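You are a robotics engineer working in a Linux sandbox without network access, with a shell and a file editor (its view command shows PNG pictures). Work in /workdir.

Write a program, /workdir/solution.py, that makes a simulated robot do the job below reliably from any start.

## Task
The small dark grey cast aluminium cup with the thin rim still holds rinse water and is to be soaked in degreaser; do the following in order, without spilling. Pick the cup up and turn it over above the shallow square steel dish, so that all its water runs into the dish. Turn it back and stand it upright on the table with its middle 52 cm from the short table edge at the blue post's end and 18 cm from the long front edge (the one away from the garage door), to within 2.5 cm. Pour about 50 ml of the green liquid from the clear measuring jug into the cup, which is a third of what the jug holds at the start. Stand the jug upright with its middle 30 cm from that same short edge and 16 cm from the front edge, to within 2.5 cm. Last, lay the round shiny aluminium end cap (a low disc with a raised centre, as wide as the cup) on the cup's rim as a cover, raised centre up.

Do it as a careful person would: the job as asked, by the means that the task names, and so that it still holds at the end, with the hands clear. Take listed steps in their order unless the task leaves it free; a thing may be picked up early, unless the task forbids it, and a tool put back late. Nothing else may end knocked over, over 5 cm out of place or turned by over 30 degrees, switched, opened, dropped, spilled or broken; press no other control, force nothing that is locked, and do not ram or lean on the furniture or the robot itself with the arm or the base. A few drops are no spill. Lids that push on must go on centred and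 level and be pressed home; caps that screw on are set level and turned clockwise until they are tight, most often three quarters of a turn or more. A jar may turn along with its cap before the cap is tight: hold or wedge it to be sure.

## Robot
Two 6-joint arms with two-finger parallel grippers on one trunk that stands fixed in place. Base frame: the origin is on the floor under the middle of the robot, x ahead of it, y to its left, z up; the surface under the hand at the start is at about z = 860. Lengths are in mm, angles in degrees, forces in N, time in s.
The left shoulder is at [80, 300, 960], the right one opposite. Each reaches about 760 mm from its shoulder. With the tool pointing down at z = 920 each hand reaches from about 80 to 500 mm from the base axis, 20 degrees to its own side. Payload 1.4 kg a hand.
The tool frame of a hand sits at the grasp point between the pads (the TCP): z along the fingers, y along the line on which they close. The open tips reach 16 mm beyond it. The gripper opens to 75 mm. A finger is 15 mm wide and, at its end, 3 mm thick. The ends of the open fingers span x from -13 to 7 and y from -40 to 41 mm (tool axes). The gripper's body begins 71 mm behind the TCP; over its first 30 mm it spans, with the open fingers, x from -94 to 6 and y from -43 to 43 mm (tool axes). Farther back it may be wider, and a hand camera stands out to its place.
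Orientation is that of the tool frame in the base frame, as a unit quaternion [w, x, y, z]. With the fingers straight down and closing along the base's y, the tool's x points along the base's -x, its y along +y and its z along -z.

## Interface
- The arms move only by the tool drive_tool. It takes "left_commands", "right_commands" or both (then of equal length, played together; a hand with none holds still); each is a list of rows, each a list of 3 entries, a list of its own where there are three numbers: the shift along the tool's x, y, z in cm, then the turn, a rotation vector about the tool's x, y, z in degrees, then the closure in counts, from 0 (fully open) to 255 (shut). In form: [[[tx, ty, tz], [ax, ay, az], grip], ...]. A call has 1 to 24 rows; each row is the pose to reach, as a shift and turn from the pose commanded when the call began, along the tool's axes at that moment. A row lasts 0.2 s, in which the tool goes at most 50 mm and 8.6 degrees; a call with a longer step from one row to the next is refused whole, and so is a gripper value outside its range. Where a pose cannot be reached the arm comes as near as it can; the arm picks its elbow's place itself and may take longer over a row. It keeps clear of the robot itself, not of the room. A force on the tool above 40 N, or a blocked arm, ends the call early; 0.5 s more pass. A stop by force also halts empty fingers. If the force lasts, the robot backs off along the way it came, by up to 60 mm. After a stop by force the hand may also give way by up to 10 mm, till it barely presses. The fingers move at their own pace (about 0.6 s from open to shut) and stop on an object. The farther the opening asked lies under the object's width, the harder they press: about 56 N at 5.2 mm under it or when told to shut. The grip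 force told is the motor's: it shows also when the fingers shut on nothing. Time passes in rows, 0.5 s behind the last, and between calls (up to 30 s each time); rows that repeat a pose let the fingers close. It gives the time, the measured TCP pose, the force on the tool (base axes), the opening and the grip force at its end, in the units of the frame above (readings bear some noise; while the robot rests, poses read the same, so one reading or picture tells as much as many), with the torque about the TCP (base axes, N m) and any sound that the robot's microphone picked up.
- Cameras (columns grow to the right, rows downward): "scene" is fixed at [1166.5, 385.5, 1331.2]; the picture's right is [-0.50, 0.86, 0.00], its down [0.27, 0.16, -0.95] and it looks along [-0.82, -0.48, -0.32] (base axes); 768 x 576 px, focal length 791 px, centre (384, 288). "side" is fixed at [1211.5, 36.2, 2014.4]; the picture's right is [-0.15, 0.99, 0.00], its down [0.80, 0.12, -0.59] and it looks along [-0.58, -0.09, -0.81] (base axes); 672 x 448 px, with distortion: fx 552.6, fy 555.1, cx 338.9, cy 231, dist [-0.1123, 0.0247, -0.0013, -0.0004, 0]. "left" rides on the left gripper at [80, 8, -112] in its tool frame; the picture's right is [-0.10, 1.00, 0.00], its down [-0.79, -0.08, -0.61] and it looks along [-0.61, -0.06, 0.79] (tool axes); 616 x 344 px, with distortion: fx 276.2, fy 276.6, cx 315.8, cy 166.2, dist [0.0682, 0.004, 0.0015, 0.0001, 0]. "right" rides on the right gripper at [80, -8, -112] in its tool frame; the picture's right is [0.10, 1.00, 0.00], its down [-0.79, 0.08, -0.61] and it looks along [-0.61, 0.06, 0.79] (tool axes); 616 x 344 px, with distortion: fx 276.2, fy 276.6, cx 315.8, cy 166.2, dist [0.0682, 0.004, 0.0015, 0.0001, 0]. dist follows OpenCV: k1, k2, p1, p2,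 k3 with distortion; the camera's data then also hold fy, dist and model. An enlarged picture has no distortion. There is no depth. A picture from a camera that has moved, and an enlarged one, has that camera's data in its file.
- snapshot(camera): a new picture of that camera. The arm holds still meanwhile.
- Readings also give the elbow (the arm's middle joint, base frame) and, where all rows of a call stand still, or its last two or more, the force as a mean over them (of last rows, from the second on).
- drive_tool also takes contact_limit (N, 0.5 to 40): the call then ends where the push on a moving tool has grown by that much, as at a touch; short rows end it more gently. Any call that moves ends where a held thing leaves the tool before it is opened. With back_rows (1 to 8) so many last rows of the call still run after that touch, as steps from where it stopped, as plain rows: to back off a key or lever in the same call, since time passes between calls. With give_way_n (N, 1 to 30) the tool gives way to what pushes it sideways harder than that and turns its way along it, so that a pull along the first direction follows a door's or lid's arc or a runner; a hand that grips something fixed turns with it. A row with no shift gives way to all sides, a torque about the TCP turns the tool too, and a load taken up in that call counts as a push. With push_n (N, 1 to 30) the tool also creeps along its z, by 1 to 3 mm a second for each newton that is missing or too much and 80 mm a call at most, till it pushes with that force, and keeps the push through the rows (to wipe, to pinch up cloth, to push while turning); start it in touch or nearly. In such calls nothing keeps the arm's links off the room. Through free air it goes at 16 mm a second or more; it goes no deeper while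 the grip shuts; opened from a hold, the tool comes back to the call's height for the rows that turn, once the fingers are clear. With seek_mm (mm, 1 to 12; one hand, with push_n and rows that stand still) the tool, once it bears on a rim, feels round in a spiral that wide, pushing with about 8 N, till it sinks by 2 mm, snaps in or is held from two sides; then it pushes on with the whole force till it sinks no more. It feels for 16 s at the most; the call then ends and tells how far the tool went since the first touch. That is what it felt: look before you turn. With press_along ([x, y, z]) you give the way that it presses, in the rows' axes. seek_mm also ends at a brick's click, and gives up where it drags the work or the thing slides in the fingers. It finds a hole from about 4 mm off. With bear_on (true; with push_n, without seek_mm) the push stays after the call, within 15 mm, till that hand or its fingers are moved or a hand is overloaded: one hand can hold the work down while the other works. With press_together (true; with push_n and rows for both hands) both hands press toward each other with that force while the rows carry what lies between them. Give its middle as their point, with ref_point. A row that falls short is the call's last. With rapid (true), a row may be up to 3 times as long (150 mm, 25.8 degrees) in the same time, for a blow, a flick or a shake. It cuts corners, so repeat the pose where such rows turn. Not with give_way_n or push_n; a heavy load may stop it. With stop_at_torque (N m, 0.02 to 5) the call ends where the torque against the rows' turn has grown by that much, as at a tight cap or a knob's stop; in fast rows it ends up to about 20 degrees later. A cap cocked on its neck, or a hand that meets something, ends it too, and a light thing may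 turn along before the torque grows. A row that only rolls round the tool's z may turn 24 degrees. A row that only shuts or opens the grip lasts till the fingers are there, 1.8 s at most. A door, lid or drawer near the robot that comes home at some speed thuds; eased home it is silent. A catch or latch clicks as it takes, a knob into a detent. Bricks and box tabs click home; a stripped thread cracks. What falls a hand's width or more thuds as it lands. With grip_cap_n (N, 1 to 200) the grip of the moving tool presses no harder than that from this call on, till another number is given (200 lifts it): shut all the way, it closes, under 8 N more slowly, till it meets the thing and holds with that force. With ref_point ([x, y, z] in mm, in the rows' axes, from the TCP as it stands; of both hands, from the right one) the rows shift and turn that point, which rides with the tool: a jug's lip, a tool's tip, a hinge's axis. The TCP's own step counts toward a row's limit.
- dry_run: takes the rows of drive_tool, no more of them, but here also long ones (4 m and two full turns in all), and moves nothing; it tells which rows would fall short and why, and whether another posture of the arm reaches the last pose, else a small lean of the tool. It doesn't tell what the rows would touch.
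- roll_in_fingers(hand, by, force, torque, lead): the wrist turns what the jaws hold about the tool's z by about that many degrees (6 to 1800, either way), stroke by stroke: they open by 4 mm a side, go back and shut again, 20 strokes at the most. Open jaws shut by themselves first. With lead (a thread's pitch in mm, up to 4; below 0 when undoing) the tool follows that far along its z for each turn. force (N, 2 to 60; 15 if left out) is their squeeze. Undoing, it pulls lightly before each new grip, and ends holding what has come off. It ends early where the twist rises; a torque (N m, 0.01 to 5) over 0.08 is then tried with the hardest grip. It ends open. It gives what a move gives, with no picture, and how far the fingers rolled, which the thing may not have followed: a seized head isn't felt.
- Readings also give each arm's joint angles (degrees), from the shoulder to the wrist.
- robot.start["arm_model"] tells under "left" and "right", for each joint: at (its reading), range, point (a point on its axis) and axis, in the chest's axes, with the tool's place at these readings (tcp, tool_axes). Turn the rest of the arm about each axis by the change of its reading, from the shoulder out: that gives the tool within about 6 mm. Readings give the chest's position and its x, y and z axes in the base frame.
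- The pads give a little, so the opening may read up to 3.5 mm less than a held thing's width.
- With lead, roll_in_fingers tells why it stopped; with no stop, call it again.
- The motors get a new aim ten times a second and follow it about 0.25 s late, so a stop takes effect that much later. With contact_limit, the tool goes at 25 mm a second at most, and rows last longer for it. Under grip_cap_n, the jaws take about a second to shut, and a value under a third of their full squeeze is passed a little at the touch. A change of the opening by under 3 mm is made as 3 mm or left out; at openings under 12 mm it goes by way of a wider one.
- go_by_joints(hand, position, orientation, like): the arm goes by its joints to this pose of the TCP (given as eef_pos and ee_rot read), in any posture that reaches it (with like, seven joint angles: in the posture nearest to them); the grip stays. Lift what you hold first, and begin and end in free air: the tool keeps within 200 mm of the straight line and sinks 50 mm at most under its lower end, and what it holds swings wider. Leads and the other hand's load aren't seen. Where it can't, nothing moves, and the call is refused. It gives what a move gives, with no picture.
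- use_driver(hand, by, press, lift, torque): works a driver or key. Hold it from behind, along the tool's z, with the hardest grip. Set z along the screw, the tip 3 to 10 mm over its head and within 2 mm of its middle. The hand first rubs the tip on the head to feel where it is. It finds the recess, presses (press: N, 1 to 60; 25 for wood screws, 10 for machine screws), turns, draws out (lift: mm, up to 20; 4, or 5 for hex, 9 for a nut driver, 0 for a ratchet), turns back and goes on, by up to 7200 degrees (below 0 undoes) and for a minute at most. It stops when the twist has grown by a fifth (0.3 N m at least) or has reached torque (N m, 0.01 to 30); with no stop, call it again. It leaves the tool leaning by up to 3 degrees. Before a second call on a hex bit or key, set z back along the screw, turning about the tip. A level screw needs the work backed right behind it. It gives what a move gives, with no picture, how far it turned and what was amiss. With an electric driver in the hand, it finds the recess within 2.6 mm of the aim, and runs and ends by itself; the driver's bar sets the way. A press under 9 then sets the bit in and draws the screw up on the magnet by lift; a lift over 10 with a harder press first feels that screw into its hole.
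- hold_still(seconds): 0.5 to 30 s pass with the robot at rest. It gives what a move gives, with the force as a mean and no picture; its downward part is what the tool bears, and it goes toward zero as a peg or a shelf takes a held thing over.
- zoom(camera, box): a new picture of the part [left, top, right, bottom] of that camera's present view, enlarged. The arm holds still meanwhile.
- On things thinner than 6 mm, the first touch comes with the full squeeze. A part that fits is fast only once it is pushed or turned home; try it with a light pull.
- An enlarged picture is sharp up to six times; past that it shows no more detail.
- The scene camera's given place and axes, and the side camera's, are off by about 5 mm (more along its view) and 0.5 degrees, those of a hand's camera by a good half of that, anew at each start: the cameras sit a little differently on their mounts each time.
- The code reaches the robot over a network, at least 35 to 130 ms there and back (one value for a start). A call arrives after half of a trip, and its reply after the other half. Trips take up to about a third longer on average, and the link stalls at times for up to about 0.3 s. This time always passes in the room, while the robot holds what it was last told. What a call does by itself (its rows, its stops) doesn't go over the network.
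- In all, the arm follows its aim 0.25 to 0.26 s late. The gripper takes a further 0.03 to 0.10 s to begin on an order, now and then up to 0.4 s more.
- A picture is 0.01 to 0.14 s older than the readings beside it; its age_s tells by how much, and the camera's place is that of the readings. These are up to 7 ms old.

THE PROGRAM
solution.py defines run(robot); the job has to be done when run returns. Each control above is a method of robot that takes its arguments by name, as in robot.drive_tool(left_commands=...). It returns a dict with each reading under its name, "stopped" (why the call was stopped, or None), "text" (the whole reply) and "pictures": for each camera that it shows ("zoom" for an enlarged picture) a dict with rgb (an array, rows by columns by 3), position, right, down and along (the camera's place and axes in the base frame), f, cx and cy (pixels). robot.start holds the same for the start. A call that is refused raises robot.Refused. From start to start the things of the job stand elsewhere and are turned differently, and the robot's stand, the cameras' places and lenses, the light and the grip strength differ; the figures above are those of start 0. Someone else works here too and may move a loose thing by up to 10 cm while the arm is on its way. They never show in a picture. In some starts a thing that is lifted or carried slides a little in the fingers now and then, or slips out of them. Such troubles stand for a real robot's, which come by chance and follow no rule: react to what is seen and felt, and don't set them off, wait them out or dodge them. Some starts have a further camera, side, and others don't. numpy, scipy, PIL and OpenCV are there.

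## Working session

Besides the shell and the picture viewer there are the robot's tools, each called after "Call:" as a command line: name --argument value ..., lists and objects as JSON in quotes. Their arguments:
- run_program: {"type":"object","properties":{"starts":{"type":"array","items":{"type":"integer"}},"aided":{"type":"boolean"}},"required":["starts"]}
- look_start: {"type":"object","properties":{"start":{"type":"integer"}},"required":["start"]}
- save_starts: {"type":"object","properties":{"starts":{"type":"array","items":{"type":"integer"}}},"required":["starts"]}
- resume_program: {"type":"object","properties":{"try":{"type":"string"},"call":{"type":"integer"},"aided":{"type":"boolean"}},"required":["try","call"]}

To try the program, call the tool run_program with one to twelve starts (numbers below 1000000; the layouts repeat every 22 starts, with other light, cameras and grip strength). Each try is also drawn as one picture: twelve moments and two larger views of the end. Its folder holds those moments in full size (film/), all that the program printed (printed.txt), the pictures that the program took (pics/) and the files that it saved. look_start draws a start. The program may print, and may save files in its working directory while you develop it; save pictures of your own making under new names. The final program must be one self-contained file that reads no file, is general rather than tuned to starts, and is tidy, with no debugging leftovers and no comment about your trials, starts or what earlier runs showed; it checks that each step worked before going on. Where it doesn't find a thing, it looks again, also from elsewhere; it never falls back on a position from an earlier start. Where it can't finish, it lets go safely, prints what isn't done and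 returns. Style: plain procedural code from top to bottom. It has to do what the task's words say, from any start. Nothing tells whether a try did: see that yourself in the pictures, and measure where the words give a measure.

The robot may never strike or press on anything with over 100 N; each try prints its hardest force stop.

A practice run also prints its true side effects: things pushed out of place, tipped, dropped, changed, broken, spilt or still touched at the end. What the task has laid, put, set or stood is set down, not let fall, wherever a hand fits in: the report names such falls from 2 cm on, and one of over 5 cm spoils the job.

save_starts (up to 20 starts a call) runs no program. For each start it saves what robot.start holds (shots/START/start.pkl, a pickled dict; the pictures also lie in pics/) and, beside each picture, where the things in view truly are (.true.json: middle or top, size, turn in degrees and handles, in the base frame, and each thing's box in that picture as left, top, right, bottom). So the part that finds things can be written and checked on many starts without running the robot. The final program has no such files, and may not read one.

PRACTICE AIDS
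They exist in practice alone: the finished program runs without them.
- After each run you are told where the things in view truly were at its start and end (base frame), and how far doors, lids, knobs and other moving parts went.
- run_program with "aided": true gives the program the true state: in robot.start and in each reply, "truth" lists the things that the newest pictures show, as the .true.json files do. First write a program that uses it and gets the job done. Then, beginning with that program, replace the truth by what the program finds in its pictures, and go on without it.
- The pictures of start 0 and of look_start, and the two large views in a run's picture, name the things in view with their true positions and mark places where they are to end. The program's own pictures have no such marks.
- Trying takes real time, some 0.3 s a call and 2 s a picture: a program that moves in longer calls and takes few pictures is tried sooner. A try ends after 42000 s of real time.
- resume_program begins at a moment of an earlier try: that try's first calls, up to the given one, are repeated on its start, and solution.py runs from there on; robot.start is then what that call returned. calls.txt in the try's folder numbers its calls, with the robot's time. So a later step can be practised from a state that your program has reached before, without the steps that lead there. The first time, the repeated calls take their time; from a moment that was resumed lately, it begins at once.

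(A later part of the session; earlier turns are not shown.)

```bash
cd /workdir/dev; ls -la . src; cat build.sh; cat src/10_head.py; cat src/20_arm.py
```

```text
.:
total 136
drwxr-xr-x 3 agent agent 4096 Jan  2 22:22 .
drwxr-xr-x 8 agent agent 4096 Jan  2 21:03 ..
-rw-r--r-- 1 agent agent 1979 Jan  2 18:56 aik.py
-rw-r--r-- 1 agent agent 5038 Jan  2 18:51 base.py
-rwxr-xr-x 1 agent agent  305 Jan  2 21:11 build.sh
-rw-r--r-- 1 agent agent  540 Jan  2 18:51 e1.py
-rw-r--r-- 1 agent agent 2102 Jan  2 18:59 e2.py
-rw-r--r-- 1 agent agent  462 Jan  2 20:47 e3.py
-rw-r--r-- 1 agent agent  571 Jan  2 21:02 e4.py
-rw-r--r-- 1 agent agent  888 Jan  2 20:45 geo1.py
-rw-r--r-- 1 agent agent 1147 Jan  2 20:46 geo2.py
-rw-r--r-- 1 agent agent  913 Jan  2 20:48 geo3.py
-rw-r--r-- 1 agent agent 2678 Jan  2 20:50 geo4.py
-rw-r--r-- 1 agent agent 3180 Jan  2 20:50 geo5.py
-rw-r--r-- 1 agent agent 4592 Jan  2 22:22 hooks.py
-rw-r--r-- 1 agent agent 3058 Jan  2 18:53 manh.py
-rw-r--r-- 1 agent agent 1525 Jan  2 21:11 off.py
-rw-r--r-- 1 agent agent 1223 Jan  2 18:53 ortho.py
-rw-r--r-- 1 agent agent  959 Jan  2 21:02 piv.py
-rw-r--r-- 1 agent agent 1087 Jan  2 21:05 piv2.py
-rw-r--r-- 1 agent agent 1390 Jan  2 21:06 piv3.py
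-rw-r--r-- 1 agent agent 1157 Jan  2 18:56 search1.py
-rw-r--r-- 1 agent agent 1476 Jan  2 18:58 search2.py
-rw-r--r-- 1 agent agent 1241 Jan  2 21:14 show.py
drwxr-xr-x 2 agent agent 4096 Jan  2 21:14 src
-rw-r--r-- 1 agent agent 1293 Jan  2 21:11 t_cal.py
-rw-r--r-- 1 agent agent 1561 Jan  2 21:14 t_plan.py
-rw-r--r-- 1 agent agent  979 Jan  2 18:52 tile.py
-rw-r--r-- 1 agent agent 2591 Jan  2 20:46 vis0.py
-rw-r--r-- 1 agent agent 2451 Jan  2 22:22 x1.py
-rw-r--r-- 1 agent agent 1031 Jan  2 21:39 x2.py
-rw-r--r-- 1 agent agent 2599 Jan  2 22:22 x3.py

src:
total 60
drwxr-xr-x 2 agent agent  4096 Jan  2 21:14 .
drwxr-xr-x 3 agent agent  4096 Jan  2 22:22 ..
-rw-r--r-- 1 agent agent  4269 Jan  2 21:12 10_head.py
-rw-r--r-- 1 agent agent 12489 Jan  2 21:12 20_arm.py
-rw-r--r-- 1 agent agent 16099 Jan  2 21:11 30_see.py
-rw-r--r-- 1 agent agent  8259 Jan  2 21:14 50_hold.py
#!/bin/sh
# usage: build.sh [dev tail files...]  -> /workdir/solution.py ; /tmp/lib/sol.py (importable)
cd /workdir/dev; mkdir -p /tmp/lib
cat src/*.py > /tmp/lib/sol.py
cat src/*.py "$@" > /workdir/solution.py
python -m py_compile /workdir/solution.py && echo built $(wc -l < /workdir/solution.py) lines
"""Empty the cup into the dish, stand it at its place, pour degreaser in and cover it.

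All seeing is done with the hand cameras, by fitting the outlines of the things to the edges in
the pictures. A Kalman filter learns how far each arm's readings are off from those fits and from
the room's straight lines. Lengths are in mm and angles in degrees. A pose is (position, axes). A
thing's own frame has its origin in the middle of its foot, and the jug's x points at its spout.
"""
import cv2
import numpy as np
from scipy.spatial.transform import Rotation

TABLE = 860.0
HANDS = ("left", "right")
X, Y, Z = np.eye(3)

# Goals, as distances from the table's front edge and from its short edge.
GOALS = {"cup": (180.0, 520.0), "jug": (160.0, 300.0)}
DOSE_ML = 50.0

# The room that each thing takes up, as upright cylinders: x, y, radius, height.
SOLIDS = {
    "cup": [(0, 0, 31, 55)],
    "cap": [(0, 0, 31, 16)],
    "dish": [(0, 0, 62, 12)] + [(x, y, 24, 12) for x in (-38, 38) for y in (-38, 38)],
    "jug": [(0, 0, 60, 145), (55, 0, 17, 145), (-72, 0, 13, 140), (-92, 0, 12, 140)],
}
# Balls that cover a finger (y from its pad) and the rest of the hand: x, y, z, radius.
FINGER_BALLS = np.array([(1, 2, 11, 6), (-1, 3, -2, 8), (-2, 4, -16, 9), (-19, 4, -16, 9),
                         (-6, 7, -36, 13), (-36, 7, -36, 13), (-8, 11, -56, 16),
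                         (-44, 11, -56, 16), (-79, 11, -60, 16)], float)
BODY_BALLS = np.array([(x, y, -86, 25) for x in (-17, -71) for y in (-26, 26)]
                      + [(80, 0, -112, 20), (40, 0, -128, 18), (-44, 0, -130, 36),
                         (-44, 0, -175, 42), (-100, 0, -166, 36)], float)

# Where the filter keeps its unknowns. Per arm: six joint offsets, the shift of the camera on its
# mount and the shift of the arm's base. Per thing, and for the table's corner: x and y.
SLOTS = {"left": slice(0, 12), "right": slice(12, 24), "cup": slice(24, 26), "cap": slice(26, 28),
         "dish": slice(28, 30), "jug": slice(30, 32), "corner": slice(32, 34)}
ARM_DOUBT = np.array([0.6, 0.7, 0.7, 1.6, 1.6, 1.6, 4, 4, 4, 20, 20, 20])
TIP_DOUBT = 3.0
ARM_DRIFT = np.array([0.08, 0.05, 0.05, 0.15, 0.15, 0.2, 0, 0, 0, 0.4, 0.4, 0.4])

link = {}
arms = {}
belief = {}
headings = {}


class Trouble(Exception):
    """A step has not gone as planned."""


# ---------------------------------------------------------------- geometry

def turn(vector):
    """Rotation matrices from rotation vectors."""
    vector = np.asarray(vector, float)
    matrices = Rotation.from_rotvec(vector.reshape(-1, 3), degrees=True).as_matrix()
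    return matrices.reshape(vector.shape + (3,))


def about(axis, angle):
    return turn(np.asarray(angle, float)[..., None] * axis)


def turn_vector(matrix):
    return Rotation.from_matrix(matrix).as_rotvec(degrees=True)


def apply(matrix, vector):
    return (matrix @ np.asarray(vector, float)[..., None])[..., 0]


def length(vector):
    return np.linalg.norm(vector, axis=-1)


def unit(vector):
    return vector / (length(vector)[..., None] + 1e-12)


def level(azimuth):
    """The horizontal unit vector with that azimuth."""
    angle = np.radians(azimuth)
    return np.stack([np.cos(angle), np.sin(angle), 0 * angle], -1)


def azimuth_of(vector):
    return np.degrees(np.arctan2(vector[..., 1], vector[..., 0]))


def tilt_of(axes):
    return np.degrees(np.arccos(np.clip(axes[..., 2, 2], -1, 1)))


def wrapped(angle):
    return (angle + 180) % 360 - 180


def tool_axes(azimuth, pitch):
    """The fingers point towards the azimuth, raised by pitch from straight down."""
    return about(Z, azimuth) @ about(Y, 180 - np.asarray(pitch, float))


def compose(outer, inner):
    return outer[0] + apply(outer[1], inner[0]), outer[1] @ inner[1]


def inverse(pose):
    back = np.swapaxes(pose[1], -1, -2)
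    return -apply(back, pose[0]), back


def shifted(pose, shift):
    return pose[0] + shift, pose[1]


def between(start, end):
    """Closely spaced poses on the straight way from one pose to another."""
    swing = turn_vector(end[1] @ start[1].T)
    count = 2 + int(max(length(end[0] - start[0]) / 8, length(swing) / 3))
    share = np.linspace(0, 1, count)[:, None]
    return start[0] + share * (end[0] - start[0]), turn(share * swing) @ start[1]


# ---------------------------------------------------------------- the arms

def set_up(robot):
    link.update(robot=robot, readings=robot.start)
    headings.clear()
    doubt = np.r_[ARM_DOUBT, ARM_DOUBT, np.full(10, 1000.0)]
    belief.update(mean=np.zeros(len(doubt)), cov=np.diag(doubt ** 2))
    for hand in HANDS:
        model = robot.start["arm_model"][hand]
        used = [0, 1, 3, 4, 5, 6]
        points = np.array(model["point"])[used] + robot.start["chest position"]
        at = np.array(model["at"])[used]
        axes = Rotation.from_matrix(np.array(model["tool_axes"]).T).as_matrix()
        tcp = np.array(model["tcp"]) + robot.start["chest position"]
        wrist = points[5] + axes[:, 2] * ((points[4] - points[5]) @ axes[:, 2])
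        outward = np.cross(model["axis"][1], Z)
        forearm = points[3] - points[2]
        picture = robot.start["pictures"][hand]
        arms[hand] = {
            "base": np.r_[points[0, :2], points[1, 2]],
            "offset": (points[1] - points[0]) @ outward,
            "links": (length(points[2] - points[1]), length(forearm), length(wrist - points[3])),
            "bend": np.degrees(np.arctan2(forearm @ outward, forearm[2])) - at[1] - at[2],
            "wrist": axes.T @ (wrist - tcp),
            "range": np.array(model["range"])[used] - np.array([0, 0, 0, 0, 90, 0])[:, None],
            "mount": compose(inverse(read_pose(hand)), camera_pose(picture)),
            "commanded": read_pose(hand),
            "slack": np.zeros(6),
            "grip": 0,
            "load": None,
        }
        tip = read_pose(hand)
        rows = np.zeros((3, len(doubt)))
        rows[:, SLOTS[hand]] = (corrected(hand, tip, np.eye(12))[0] - tip[0]).T
        learn(rows, np.zeros(3), TIP_DOUBT ** 2 * np.eye(3))


def read_pose(hand):
    w, x, y, z = link["readings"][hand + "_ee_rot"]
    return np.array(link["readings"][hand + "_eef_pos"]), Rotation.from_quat([x, y, z, w]).as_matrix()


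def opening(hand):
    return link["readings"][hand + "_opening"]


def skeleton(hand, joints):
    """The tool's pose, the elbow and the end of the forearm at these joint angles."""
    arm = arms[hand]
    yaw, shoulder, elbow, pitch, swivel, roll = np.moveaxis(joints, -1, 0)
    plane = about(Z, yaw)
    points = [arm["base"] + arm["offset"] * plane[..., 0]]
    leans = (shoulder, shoulder + elbow + arm["bend"], shoulder + elbow + pitch)
    for size, lean in zip(arm["links"], leans):
        points.append(points[-1] + size * (plane @ about(Y, lean))[..., 2])
    axes = plane @ about(Y, leans[2]) @ about(X, -swivel) @ about(Z, roll)
    return (points[3] - axes @ arm["wrist"], axes), points[1], points[2]


def forward(hand, joints):
    return skeleton(hand, joints)[0]


def backward(hand, pose):
    """Joint angles for a pose of the tool, and by how many degrees they stay inside their range."""
    arm = arms[hand]
    position, axes = pose
    upper, fore, last = arm["links"]
    wrist = position + axes @ arm["wrist"] - arm["base"]
    yaw = azimuth_of(wrist)
    local = about(Z, -yaw) @ axes
    lean = np.arctan2(local[..., 0, 2], local[..., 2, 2]) % (2 * np.pi)
    out = length(wrist[..., :2]) - arm["offset"] - last * np.sin(lean)
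    up = wrist[..., 2] - last * np.cos(lean)
    stretch = (out ** 2 + up ** 2 - upper ** 2 - fore ** 2) / (2 * upper * fore)
    fold = np.arccos(np.clip(stretch, -1, 1))
    shoulder = np.arctan2(out, up) - np.arctan2(fore * np.sin(fold), upper + fore * np.cos(fold))
    across = np.cos(lean)[..., None] * local[..., 0, :] - np.sin(lean)[..., None] * local[..., 2, :]
    elbow = fold - np.radians(arm["bend"])
    joints = wrapped(np.degrees(np.stack([
        np.radians(yaw), shoulder, elbow, lean - shoulder - elbow,
        np.arcsin(np.clip(local[..., 1, 2], -1, 1)), np.arctan2(-across[..., 1], across[..., 0])], -1)))
    spare = np.minimum(joints - arm["range"][:, 0], arm["range"][:, 1] - joints).min(-1)
    return joints, np.minimum(spare, np.where(stretch > 1, 100 * (1 - stretch), np.degrees(fold)) - 10)


def errors_of(hand):
    return belief["mean"][SLOTS[hand]]


def corrected(hand, pose, errors):
    """Where the tool truly is when its pose reads as given."""
    position, axes = forward(hand, backward(hand, pose)[0] + errors[..., :6])
    return position + errors[..., 9:], axes


def joints_for(hand, pose):
    """The joint readings at which the tool truly has this pose, and their spare range."""
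    errors = errors_of(hand)
    joints = backward(hand, shifted(pose, -errors[9:]))[0] - errors[:6]
    spare = np.minimum(backward(hand, shifted(pose, -errors[9:]))[1],
                       backward(hand, forward(hand, joints))[1])
    return joints, spare


def true_pose(hand):
    return corrected(hand, read_pose(hand), errors_of(hand))


def aimed_joints(hand):
    return backward(hand, arms[hand]["commanded"])[0] - arms[hand]["slack"]


def aimed_pose(hand):
    return corrected(hand, forward(hand, aimed_joints(hand)), errors_of(hand))


def bearing(hand, point):
    return azimuth_of(point - arms[hand]["base"])


def send(hand, poses, **options):
    """Play commanded poses, one a row. Tells why the call ended early, or gives None."""
    arm = arms[hand]
    shifts, swings = compose(inverse(arm["commanded"]), poses)
    rows = [[(shift / 10).tolist(), swing.tolist(), arm["grip"]]
            for shift, swing in zip(shifts, turn_vector(swings))]
    link["readings"] = reply = link["robot"].drive_tool(**{hand + "_commands": rows}, **options)
    reason = reply["stopped"] or next((key for key in reply if "out of reach" in key), None)
    arm["commanded"] = read_pose(hand) if reason else (poses[0][-1], poses[1][-1])
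    if reason:
        arm["slack"] = np.zeros(6)
    return reason


def drive(hand, joints, pace=1.0):
    """Go through a list of joint readings, easing in and out of each call."""
    joints = np.vstack([backward(hand, arms[hand]["commanded"])[0], joints + arms[hand]["slack"]])
    positions, axes = forward(hand, joints)
    swings = length(turn_vector(axes[1:] @ np.swapaxes(axes[:-1], 1, 2)))
    steps = np.maximum(length(np.diff(positions, axis=0)) / 28, swings / 5) / pace + 1e-6
    marks = np.r_[0, np.cumsum(steps)]
    calls = int(np.ceil(marks[-1] / 23))
    rows = int(np.ceil(marks[-1] / calls)) + 1
    eased = (1 - np.cos(np.pi * np.arange(1, rows + 1) / rows)) / 2
    for call in range(calls):
        wanted = (call + eased) * marks[-1] / calls
        reason = send(hand, forward(hand, np.array([np.interp(wanted, marks, j) for j in joints.T]).T))
        if reason:
            raise Trouble(f"the {hand} arm stopped: {reason}")


def settle(hand, tolerance=1.2):
    """Make up for the sag and friction of the joints."""
    wanted = aimed_joints(hand)
    goal = forward(hand, wanted)
    for _ in range(3):
        position, axes = read_pose(hand)
        if max(length(position - goal[0]), 1.5 * length(turn_vector(axes @ goal[1].T))) < tolerance:
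            return
        slack = arms[hand]["slack"] + 0.8 * (wanted - backward(hand, (position, axes))[0])
        arms[hand]["slack"] = np.clip(slack, -4, 4)
        drive(hand, wanted[None])


def follow(hand, poses, pace=1.0):
    joints, spare = joints_for(hand, poses)
    if spare.min() < min(0, spare[0] - 1):
        raise Trouble(f"the {hand} arm cannot reach that far")
    drive(hand, joints, pace)


def go_straight(hand, pose, pace=1.0):
    follow(hand, between(aimed_pose(hand), pose), pace)


def set_grip(hand, width, **options):
    """Move the fingers to an opening, with the arm at rest."""
    arms[hand]["grip"] = int(np.clip(round(255 * (1 - width / 75)), 0, 255))
    position, axes = arms[hand]["commanded"]
    send(hand, (np.array([position] * 3), np.array([axes] * 3)), **options)


# ---------------------------------------------------------------- keeping clear

def foot_of(name):
    return np.r_[belief["mean"][SLOTS[name]], TABLE]


def pose_of(name):
    return foot_of(name), about(Z, headings[name])


def hull_points(name):
    """Points round the top and the foot of a thing, in its own frame."""
    return np.vstack([[x, y, z] + radius * level(np.arange(0.0, 360, 30 if radius > 30 else 90))
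                      for x, y, radius, height in SOLIDS[name] for z in (0, height / 2, height)])


def gap_to_things(centres, radii, skip=()):
    """The least distance from a set of balls to the things on the table."""
    gap = np.full(centres.shape[:-2], 1000.0)
    for name in headings:
        if name in skip or any(arm["load"] and arm["load"][0] == name for arm in arms.values()):
            continue
        for x, y, radius, height in SOLIDS[name]:
            middle = foot_of(name) + about(Z, headings[name]) @ [x, y, 0]
            aside = length((centres - middle)[..., :2]) - radius
            above = centres[..., 2] - TABLE - height
            outside = np.hypot(np.maximum(aside, 0), np.maximum(above, 0))
            gap = np.minimum(gap, (outside + np.minimum(np.maximum(aside, above), 0) - radii).min(-1))
    return gap


def hand_gap(hand, pose, width, skip=()):
    """The least distance from the hand and forearm to the table and the things on it."""
    pad = FINGER_BALLS + [0, width / 2, 0, 0]
    balls = np.vstack([pad, pad * [1, -1, 1, 1], BODY_BALLS])
    centres = pose[0][..., None, :] + balls[:, :3] @ np.swapaxes(pose[1], -1, -2)
    _, elbow, end = skeleton(hand, backward(hand, pose)[0])
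    forearm = np.stack([end + share * (elbow - end) for share in (0, 0.25, 0.5)], -2)
    centres, radii = np.concatenate([centres, forearm], -2), np.r_[balls[:, 3], 45, 40, 40]
    return np.minimum(gap_to_things(centres, radii, skip), (centres[..., 2] - radii).min(-1) - TABLE)


def thing_gap(name, pose, skip=()):
    """The least distance from a carried thing to the table and the things on it."""
    points = pose[0][..., None, :] + hull_points(name) @ np.swapaxes(pose[1], -1, -2)
    return np.minimum(gap_to_things(points, 0, skip + (name,)), points[..., 2].min(-1) - TABLE)


def gap_at(hand, pose):
    gap = hand_gap(hand, pose, opening(hand))
    if arms[hand]["load"]:
        name, seat = arms[hand]["load"]
        gap = np.minimum(gap, thing_gap(name, compose(pose, seat)))
    return gap


def travel(hand, goal, pace=1.0):
    """Go to a pose on the lowest way that keeps clear of everything known."""
    start, errors, best = aimed_pose(hand), errors_of(hand), None
    for lift in (0, 25, 50, 80, 120, 160, 200):
        top = min(start[0][2], goal[0][2]) + lift
        corners = [shifted(pose, Z * max(0, top - pose[0][2])) for pose in (start, goal)]
        legs = [joints_for(hand, between(a, b))
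                for a, b in zip([start] + corners, corners + [goal])]
        if not arms[hand]["load"]:
            count = 2 + int(np.abs(legs[2][0][0] - legs[0][0][-1]).max() / 1.5)
            legs[1] = np.linspace(legs[0][0][-1], legs[2][0][0], count), legs[2][1][:1]
        joints = np.vstack([leg[0] for leg in legs])
        if np.concatenate([leg[1] for leg in legs]).min() < min(0, legs[0][1][0] - 1):
            continue
        poses = corrected(hand, forward(hand, joints), errors)
        gap = gap_at(hand, poses)
        needed = np.minimum(gap[0] + 0.3 * length(poses[0] - start[0]),
                            gap[-1] + 0.3 * length(poses[0] - goal[0]))
        surplus = (gap - np.minimum(needed, 22)).min()
        if best is None or surplus > best[0]:
            best = surplus, joints
        if surplus > -2:
            break
    if best is None or best[0] < -14:
        raise Trouble(f"the {hand} arm has no clear way")
    drive(hand, best[1], pace)


def rise(hand):
    """Lift the hand straight up from the table, pitching it only as much as the wrist needs."""
    position, axes = aimed_pose(hand)
    points = position + np.arange(0, TABLE + 200 - position[2], 10)[:, None] * Z
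    turned = about(level(bearing(hand, position) - 90), np.arange(0.0, 60, 1)) @ axes
    spare = joints_for(hand, (points[:, None] + 0 * turned[..., 0], turned + 0 * points[:, None, None]))[1]
    follow(hand, (points, turned[np.maximum.accumulate((spare > 4).argmax(1))]))


def polar_pose(hand, inward, reach, height, pitch):
    """A pose straight out from the shoulder, swung towards the other arm by an angle."""
    azimuth = -inward if hand == "left" else inward
    position = arms[hand]["base"] * [1, 1, 0] + reach * level(float(azimuth)) + (TABLE + height) * Z
    return position, tool_axes(azimuth, pitch)
```

```bash
cd /workdir/dev; cat src/30_see.py
```

```text
# ---------------------------------------------------------------- pictures

def camera_pose(picture):
    axes = np.array([picture["right"], picture["down"], picture["along"]]).T
    return np.array(picture["position"], float), Rotation.from_matrix(axes).as_matrix()


def eye_pose(shot, errors=None):
    """The camera's true pose when the picture was taken."""
    errors = errors_of(shot["hand"]) if errors is None else errors
    mount = shifted(arms[shot["hand"]]["mount"], errors[..., 6:9])
    return compose(corrected(shot["hand"], shot["tool"], errors), mount)


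def pixels(shot, points):
    """Where points given in the camera's frame show in the picture."""
    depth = np.maximum(points[..., 2], 1)
    x, y = points[..., 0] / depth, points[..., 1] / depth
    if "dist" in shot:
        k1, k2, p1, p2, k3 = shot["dist"]
        r2 = np.minimum(x * x + y * y, 4)
        gain = 1 + r2 * (k1 + r2 * (k2 + r2 * k3))
        x, y = (x * gain + 2 * p1 * x * y + p2 * (r2 + 2 * x * x),
                y * gain + 2 * p2 * x * y + p1 * (r2 + 2 * y * y))
    return np.stack([shot["cx"] + shot["f"] * x, shot["cy"] + shot.get("fy", shot["f"]) * y], -1)


def project(shot, points):
    position, axes = eye_pose(shot)
    return pixels(shot, (points - position) @ axes)


def rays(shot, places):
    """Unit vectors, in the camera's frame, through places in the picture."""
    flat = (places - [shot["cx"], shot["cy"]]) / [shot["f"], shot.get("fy", shot["f"])]
    if "dist" in shot:
        flat = cv2.undistortPoints(flat[:, None], np.eye(3), np.asarray(shot["dist"], float))[:, 0]
    return unit(np.c_[flat, np.ones(len(flat))])


def sample(image, places):
    """An image's values at many places; zero outside it."""
    flat = np.clip(places - 0.5, -9, 9000).astype(np.float32).reshape(-1, places.shape[-2], 2)
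    values = cv2.remap(image, flat[..., 0], flat[..., 1], cv2.INTER_LINEAR)
    return values.reshape(places.shape[:-1] + image.shape[2:])


def open_view(shot):
    """A mask that is 1 where the hand's own fingers and body do not hide the view."""
    position, axes = shifted(arms[shot["hand"]]["mount"], errors_of(shot["hand"])[6:9])
    pad = shot["opening"] / 2
    profile = [(16, -6, 4), (-15, -27, 9), (-36, -48, 16), (-58, -94, 27), (-72, -94, 27)]
    blocks = [[(x, y, z) for x in (-94, 12) for y in (-50, 50) for z in (-58, -100)]]
    for side in (-1, 1):
        for pair in zip(profile, profile[1:]):
            blocks.append([(x, side * y, z) for z, back, thick in pair
                           for x in (back, 8) for y in (pad, pad + thick)])
    mask = np.ones(shot["rgb"].shape[:2], np.uint8)
    for block in blocks:
        corners = pixels(shot, (np.array(block, float) - position) @ axes)
        cv2.fillConvexPoly(mask, cv2.convexHull(corners.astype(np.int32)), 0)
    size = 2 * int(shot["f"] / 90) + 1
    return cv2.erode(mask, np.ones((size, size), np.uint8)).astype(np.float32)


def shoot(hand, box=None):
    """A new picture from a hand camera, or an enlarged part of one."""
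    if box is None:
        picture = link["robot"].snapshot(camera=hand)["pictures"][hand]
    else:
        picture = link["robot"].zoom(camera=hand, box=box)["pictures"]["zoom"]
    tool = compose(camera_pose(picture), inverse(arms[hand]["mount"]))
    return dict(picture, hand=hand, tool=tool, opening=opening(hand), fields={})


def enlarge(shot, centre, radius):
    """An enlarged picture round a point, or the picture itself if the point is out of view."""
    position, axes = eye_pose(shot)
    half = max(30, radius * shot["f"] / max((centre - position) @ axes[:, 2], 40))
    middle, size = project(shot, centre), shot["rgb"].shape[1::-1]
    low, high = np.clip(middle - half, 0, size), np.clip(middle + half, 0, size)
    if (high - low).min() < 30:
        return shot
    return shoot(shot["hand"], [int(value) for value in (*low, *high)])


def edge_field(shot, blur, masked=True):
    """Per pixel: the doubled direction of the edge times its strength, the strength, the mask."""
    if (blur, masked) not in shot["fields"]:
        image = cv2.GaussianBlur(np.log(shot["rgb"].astype(np.float32) + 30), (0, 0), blur)
        gx, gy = cv2.Sobel(image, -1, 1, 0) * blur / 8, cv2.Sobel(image, -1, 0, 1) * blur / 8
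        a, b = (gx * gx - gy * gy).mean(2), 2 * (gx * gy).mean(2)
        power = np.hypot(a, b) + 1e-12
        mask = open_view(shot) if masked else np.ones_like(power)
        strength = mask * np.sqrt(power) / (np.sqrt(power) + 0.012) * power / (power + 9e-6)
        field = np.dstack([strength * a / power, strength * b / power, strength, mask])
        shot["fields"][blur, masked] = field.astype(np.float32)
    return shot["fields"][blur, masked]


def support(shot, outline, pose, blur, masked=True):
    """How well an outline lies on edges, at poses in the camera's frame; also how much is in view."""
    turned = np.swapaxes(pose[1], -1, -2)
    points = pose[0][..., None, :] + outline[:, :3] @ turned
    places = pixels(shot, points)
    along = unit(pixels(shot, points + outline[:, 3:] @ turned) - places)
    a, b, strength, seen = np.moveaxis(sample(edge_field(shot, blur, masked), places), -1, 0)
    u, v = along[..., 0], along[..., 1]
    agreement = np.maximum(-(a * (u * u - v * v) + 2 * b * u * v) / (strength + 1e-6), 0)
    return (strength * (agreement ** 4 - 0.19) / 0.81).mean(-1), seen.mean(-1)


def maximise(score, doubt, tries, rounds=12):
    """Cross-entropy search round zero. The score is told whether the search is still coarse."""
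    random = np.random.default_rng(0)
    centre = best = np.zeros(len(doubt))
    spread = np.diag(np.asarray(doubt, float) ** 2)
    for step in range(rounds):
        samples = random.multivariate_normal(centre, spread, tries, method="eigh", check_valid="ignore")
        samples[0] = best
        elite = samples[np.argsort(-score(samples, centre, step < rounds // 3))[:max(12, tries // 14)]]
        best, centre = elite[0], elite[:4].mean(0)
        spread = 0.2 * spread + 0.8 * (elite - centre).T @ (elite - centre) / len(elite)
    return best


def fit(shot, shape, pose, doubt, tries=500, masked=True):
    """Fit an outline near a pose, with so much doubt in its shift and turn (base axes).

    Gives the pose, the support of the part in view and the share that is in view.
    """
    eye = eye_pose(shot)
    fine = 1.2 if shot["f"] > 400 else 0.8

    def moved(change):
        return pose[0] + change[..., :3], turn(change[..., 3:]) @ pose[1]

    def judge(change, centre, blur):
        outline = shape(compose(inverse(moved(centre)), eye)[0])
        total, seen = support(shot, outline, compose(inverse(eye), moved(change)), blur, masked)
        return total / (seen + 0.05) * 1.05, seen

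    def score(change, centre, coarse):
        value, seen = judge(change, centre, 2.5 * fine if coarse else fine)
        return value * np.sqrt(seen) - 0.004 * ((change / np.maximum(doubt, 1e-6)) ** 2).sum(-1)

    best = maximise(score, doubt, tries)
    value, seen = judge(best[None], best, fine)
    return moved(best), value[0], seen[0]


# ---------------------------------------------------------------- outlines
# An outline is a list of points with their tangents, as seen from an eye in the thing's frame.

def curve(points):
    return np.c_[points, unit(np.gradient(points, axis=0))]


def stroke(start, end, count):
    return curve(np.linspace(start, end, count))


def ring(eye, radius, height, count, first=-180, last=180):
    """Part of a level circle; its angles count from the side that faces the eye."""
    angles = azimuth_of(eye) + first + (np.arange(count) + 0.5) * (last - first) / count
    return np.c_[radius * level(angles) + height * Z, level(angles + 90)]


def flanks(eye, low, high, count):
    """The two side lines of a cone between two (radius, height) pairs."""
    radius = low[0] + (high[0] - low[0]) * (eye[2] - low[1]) / (high[1] - low[1])
    half = np.degrees(np.arccos(np.clip(radius / length(eye[:2]), -1, 1)))
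    sides = level(azimuth_of(eye) + np.array([half, -half]))
    return np.vstack([stroke(low[0] * s + low[1] * Z, high[0] * s + high[1] * Z, count) for s in sides])


def cup_outline(eye):
    elevation = np.degrees(np.arctan2(eye[2] - 5, length(eye[:2])))
    lean = np.radians(np.clip(elevation, 0, 90))
    heel = (31, 10) if 7 * np.sin(lean) > 10 * np.cos(lean) else (24, 0.3)
    sides = [flanks(eye, (31, 12), (31, 54), 12), ring(eye, *heel, 10, -55, 55)]
    if eye[2] < 60:
        return np.vstack(sides + [ring(eye, 31, 54.7, 22, -75, 75)])
    return np.vstack(sides + [ring(eye, 31, 54.7, 36), ring(eye, 28, 55, 36)])


def cap_outline(eye):
    return np.vstack([ring(eye, 31, 1, 28, -88, 88), ring(eye, 30.8, 4.3, 4, 90, 115),
                      ring(eye, 30.8, 4.3, 4, -115, -90), ring(eye, 22.6, 8.1, 18, -85, 85),
                      ring(eye, 20.7, 14.9, 18, 100, 260), ring(eye, 21, 12.9, 10, -85, 85),
                      flanks(eye, (22.6, 9), (22.6, 12), 3)])


def dish_outline(eye):
    side = np.vstack([stroke([59, -46, 12], [59, 46, 12], 14),
                      curve([47, 47, 12] + 12 * level(np.array([20.0, 45, 70])))])
    return np.vstack([np.c_[side[:, :3] @ quarter, side[:, 3:] @ quarter]
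                      for quarter in about(Z, [0, 90, 180, 270])])


def handle_outline(eye):
    bend = np.radians(np.linspace(15, 90, 6))
    spine = curve(np.vstack([np.linspace([-93.7, 0, 36], [-96.8, 0, 113], 16),
                             np.c_[-76.8 - 20 * np.cos(bend), 0 * bend, 113 + 20 * np.sin(bend)],
                             [[-66, 0, 133]]]))
    normal = np.cross(spine[:, 3:], spine[:, :3] - eye)
    flat = np.cross(spine[:, 3:], Y)
    u, v = 5.6 * (normal * flat).sum(1)[:, None], 11 * normal[:, 1:2]
    side = np.c_[(5.6 * u * flat + 11 * v * Y) / np.hypot(u, v), 0 * flat]
    return np.vstack([spine + side, spine - side])


def jug_outline(eye):
    angles = np.arange(-180.0, 180, 7.5)
    rim = curve((60 + 10.5 * np.exp(-(angles / 20) ** 2))[:, None] * level(angles) + 145 * Z)
    return np.vstack([rim, flanks(eye, (50.9, 5), (57.75, 105), 16), ring(eye, 50.6, 0.5, 14, -80, 80),
                      ring(eye, 48.6, 3.6, 12, -75, 75), handle_outline(eye)])


def finger_outline(eye):
    lines = [((7, 40.9, 14), (7.1, 45.6, -12), 10), ((-4.4, 37.5, 14), (-31.6, 37.5, -22), 10),
             ((5.5, 37.5, 16), (-3.4, 37.5, 16), 4), ((7, 38.5, 16), (7, 40.5, 16), 3)]
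    return np.vstack([stroke(np.multiply(start, [1, side, 1]), np.multiply(end, [1, side, 1]), count)
                      for start, end, count in lines for side in (-1, 1)])


OUTLINES = {"cup": cup_outline, "cap": cap_outline, "dish": dish_outline, "jug": jug_outline}


# ---------------------------------------------------------------- learning the arms' errors

def learn(rows, surprise, noise):
    """Kalman update: rows @ (change of the unknowns) = surprise, with that noise covariance."""
    cov = belief["cov"]
    gain = cov @ rows.T @ np.linalg.inv(rows @ cov @ rows.T + noise)
    cov = cov - gain @ rows @ cov
    belief.update(mean=belief["mean"] + gain @ surprise, cov=(cov + cov.T) / 2)


def loosen(hand, doubt):
    belief["cov"][SLOTS[hand], SLOTS[hand]] += np.diag(np.asarray(doubt, float) ** 2)


def sensitivity(shot, point):
    """How a point that rides with the camera shifts, and the camera turns, with each unknown."""
    errors = errors_of(shot["hand"])
    eye, nudged = eye_pose(shot), eye_pose(shot, errors + 0.1 * np.eye(12))
    rows = np.zeros((6, len(belief["mean"])))
    rows[:3, SLOTS[shot["hand"]]] = (nudged[0] + nudged[1] @ (eye[1].T @ (point - eye[0])) - point).T
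    rows[3:, SLOTS[shot["hand"]]] = turn_vector(nudged[1] @ eye[1].T).T
    return rows[:3] / 0.1, rows[3:] / 0.1


def straight_lines(shot):
    """Per straight edge in view: the normal of its plane of sight, its middle ray, its length."""
    grey = cv2.cvtColor(shot["rgb"], cv2.COLOR_RGB2GRAY)
    found = cv2.createLineSegmentDetector(cv2.LSD_REFINE_STD, 0.8).detect(grey)[0]
    ends = np.zeros((0, 2, 2)) if found is None else found.reshape(-1, 2, 2).astype(float) + 0.5
    sizes = length(ends[:, 1] - ends[:, 0])
    if (sizes > 15).sum() < 4:
        return np.zeros((0, 3)), np.zeros((0, 3)), np.zeros(0)
    kept = (sizes > 15) & (sample(open_view(shot), ends.mean(1)) > 0.5)
    first, second = rays(shot, ends[:, 0])[kept], rays(shot, ends[:, 1])[kept]
    return unit(np.cross(first, second)), unit(first + second), sizes[kept]


def line_doubt(sizes):
    return np.hypot(np.radians(0.25), 0.5 / sizes * np.sqrt(20 / sizes))


def square_up_roughly(shots):
    """Find the turn of the camera that makes most lines in like views run along the room's axes."""
    steps = np.arange(-7, 7.1, 0.7)
    swings = np.stack(np.meshgrid(steps, steps, steps), -1).reshape(-1, 3)
    votes = -((swings / 3) ** 2).sum(1)
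    for shot in shots:
        normals, _, sizes = straight_lines(shot)
        tool = corrected(shot["hand"], shot["tool"], errors_of(shot["hand"]))[1]
        miss = np.abs(tool @ turn(swings) @ tool.T @ eye_pose(shot)[1] @ normals.T).min(1)
        votes += np.exp(-0.5 * (miss / np.hypot(line_doubt(sizes), 0.01)) ** 2) @ np.sqrt(sizes)
    learn(sensitivity(shots[-1], shots[-1]["tool"][0])[1], tool @ swings[votes.argmax()], 0.4 * np.eye(3))


def square_up(shot):
    """Refine the arm's errors from the lines that run along the room's axes."""
    loosen(shot["hand"], ARM_DRIFT)
    normals, middles, sizes = straight_lines(shot)
    axes = eye_pose(shot)[1]
    rows = sensitivity(shot, shot["tool"][0])[1]
    prior = np.linalg.inv(rows @ belief["cov"] @ rows.T + 0.1 * np.eye(3))
    swing = np.zeros(3)
    for width in (5, 4, 3, 2, 2, 1.5, 1.5, 1.5):
        turned = (turn(swing) @ axes).T
        nearest = np.eye(3)[np.abs(normals @ turned).argmin(1)]
        miss = (normals @ turned * nearest).sum(1)
        doubt = line_doubt(sizes) * np.sqrt(1 - np.minimum((middles @ turned * nearest).sum(1) ** 2, 0.8))
        weight = 1 / doubt ** 2 / (1 + (miss / (width * doubt)) ** 2) ** 2
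        slope = np.radians(np.cross(normals @ turned, nearest))
        evidence = (slope.T * weight) @ slope
        pull = (slope.T * weight) @ (slope @ swing - miss)
        swing = np.linalg.solve(evidence + prior, pull)
    noise = np.linalg.inv(evidence + 1e-3 * np.eye(3))
    learn(rows, noise @ pull, 2 * noise + 0.02 * np.eye(3))


def look(hand):
    shot = shoot(hand)
    square_up(shot)
    return shot


def learn_mount(shots):
    """Find where the camera sits on its mount from where the open fingers show."""
    hand = shots[0]["hand"]
    steady = np.median([shot["rgb"] for shot in shots], axis=0).astype(np.uint8)
    shot = dict(shots[0], rgb=steady, fields={})
    tool = corrected(hand, shot["tool"], errors_of(hand))
    expected = shifted(tool, tool[1] @ FINGER_BIAS)
    pose, quality, _ = fit(shot, finger_outline, expected, [4, 4, 4, 0, 0, 0], 1500, masked=False)
    if quality > 0.5:
        rows = np.zeros((3, len(belief["mean"])))
        rows[:, SLOTS[hand]] = np.eye(12)[6:9]
        learn(rows, tool[1].T @ (expected[0] - pose[0]), np.eye(3))


def forget(name, foot):
    """Start a thing's place anew: it is about there, but not tied to anything else."""
    slot = SLOTS[name]
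    belief["cov"][slot, :] = belief["cov"][:, slot] = 0
    belief["cov"][slot, slot] = 100.0 ** 2 * np.eye(2)
    belief["mean"][slot] = foot[:2]


def learn_place(name, shot, pose):
    """Take in a sighting of a thing that stands on the table."""
    sight = pose[0] - eye_pose(shot)[0]
    noise = (0.3 + 0.004 * length(sight)) ** 2 * np.eye(3) + 0.012 ** 2 * np.outer(sight, sight)
    rows = sensitivity(shot, pose[0])[0]
    rows[:2, SLOTS[name]] = -np.eye(2)
    surprise = foot_of(name) - pose[0]
    if name not in headings or surprise @ np.linalg.solve(rows @ belief["cov"] @ rows.T + noise, surprise) > 16:
        forget(name, pose[0])
    learn(rows, foot_of(name) - pose[0], noise)
    headings[name] = azimuth_of(pose[1][:, 0])


FINGER_BIAS = np.array([-2.9, -1.1, 0.1])
```

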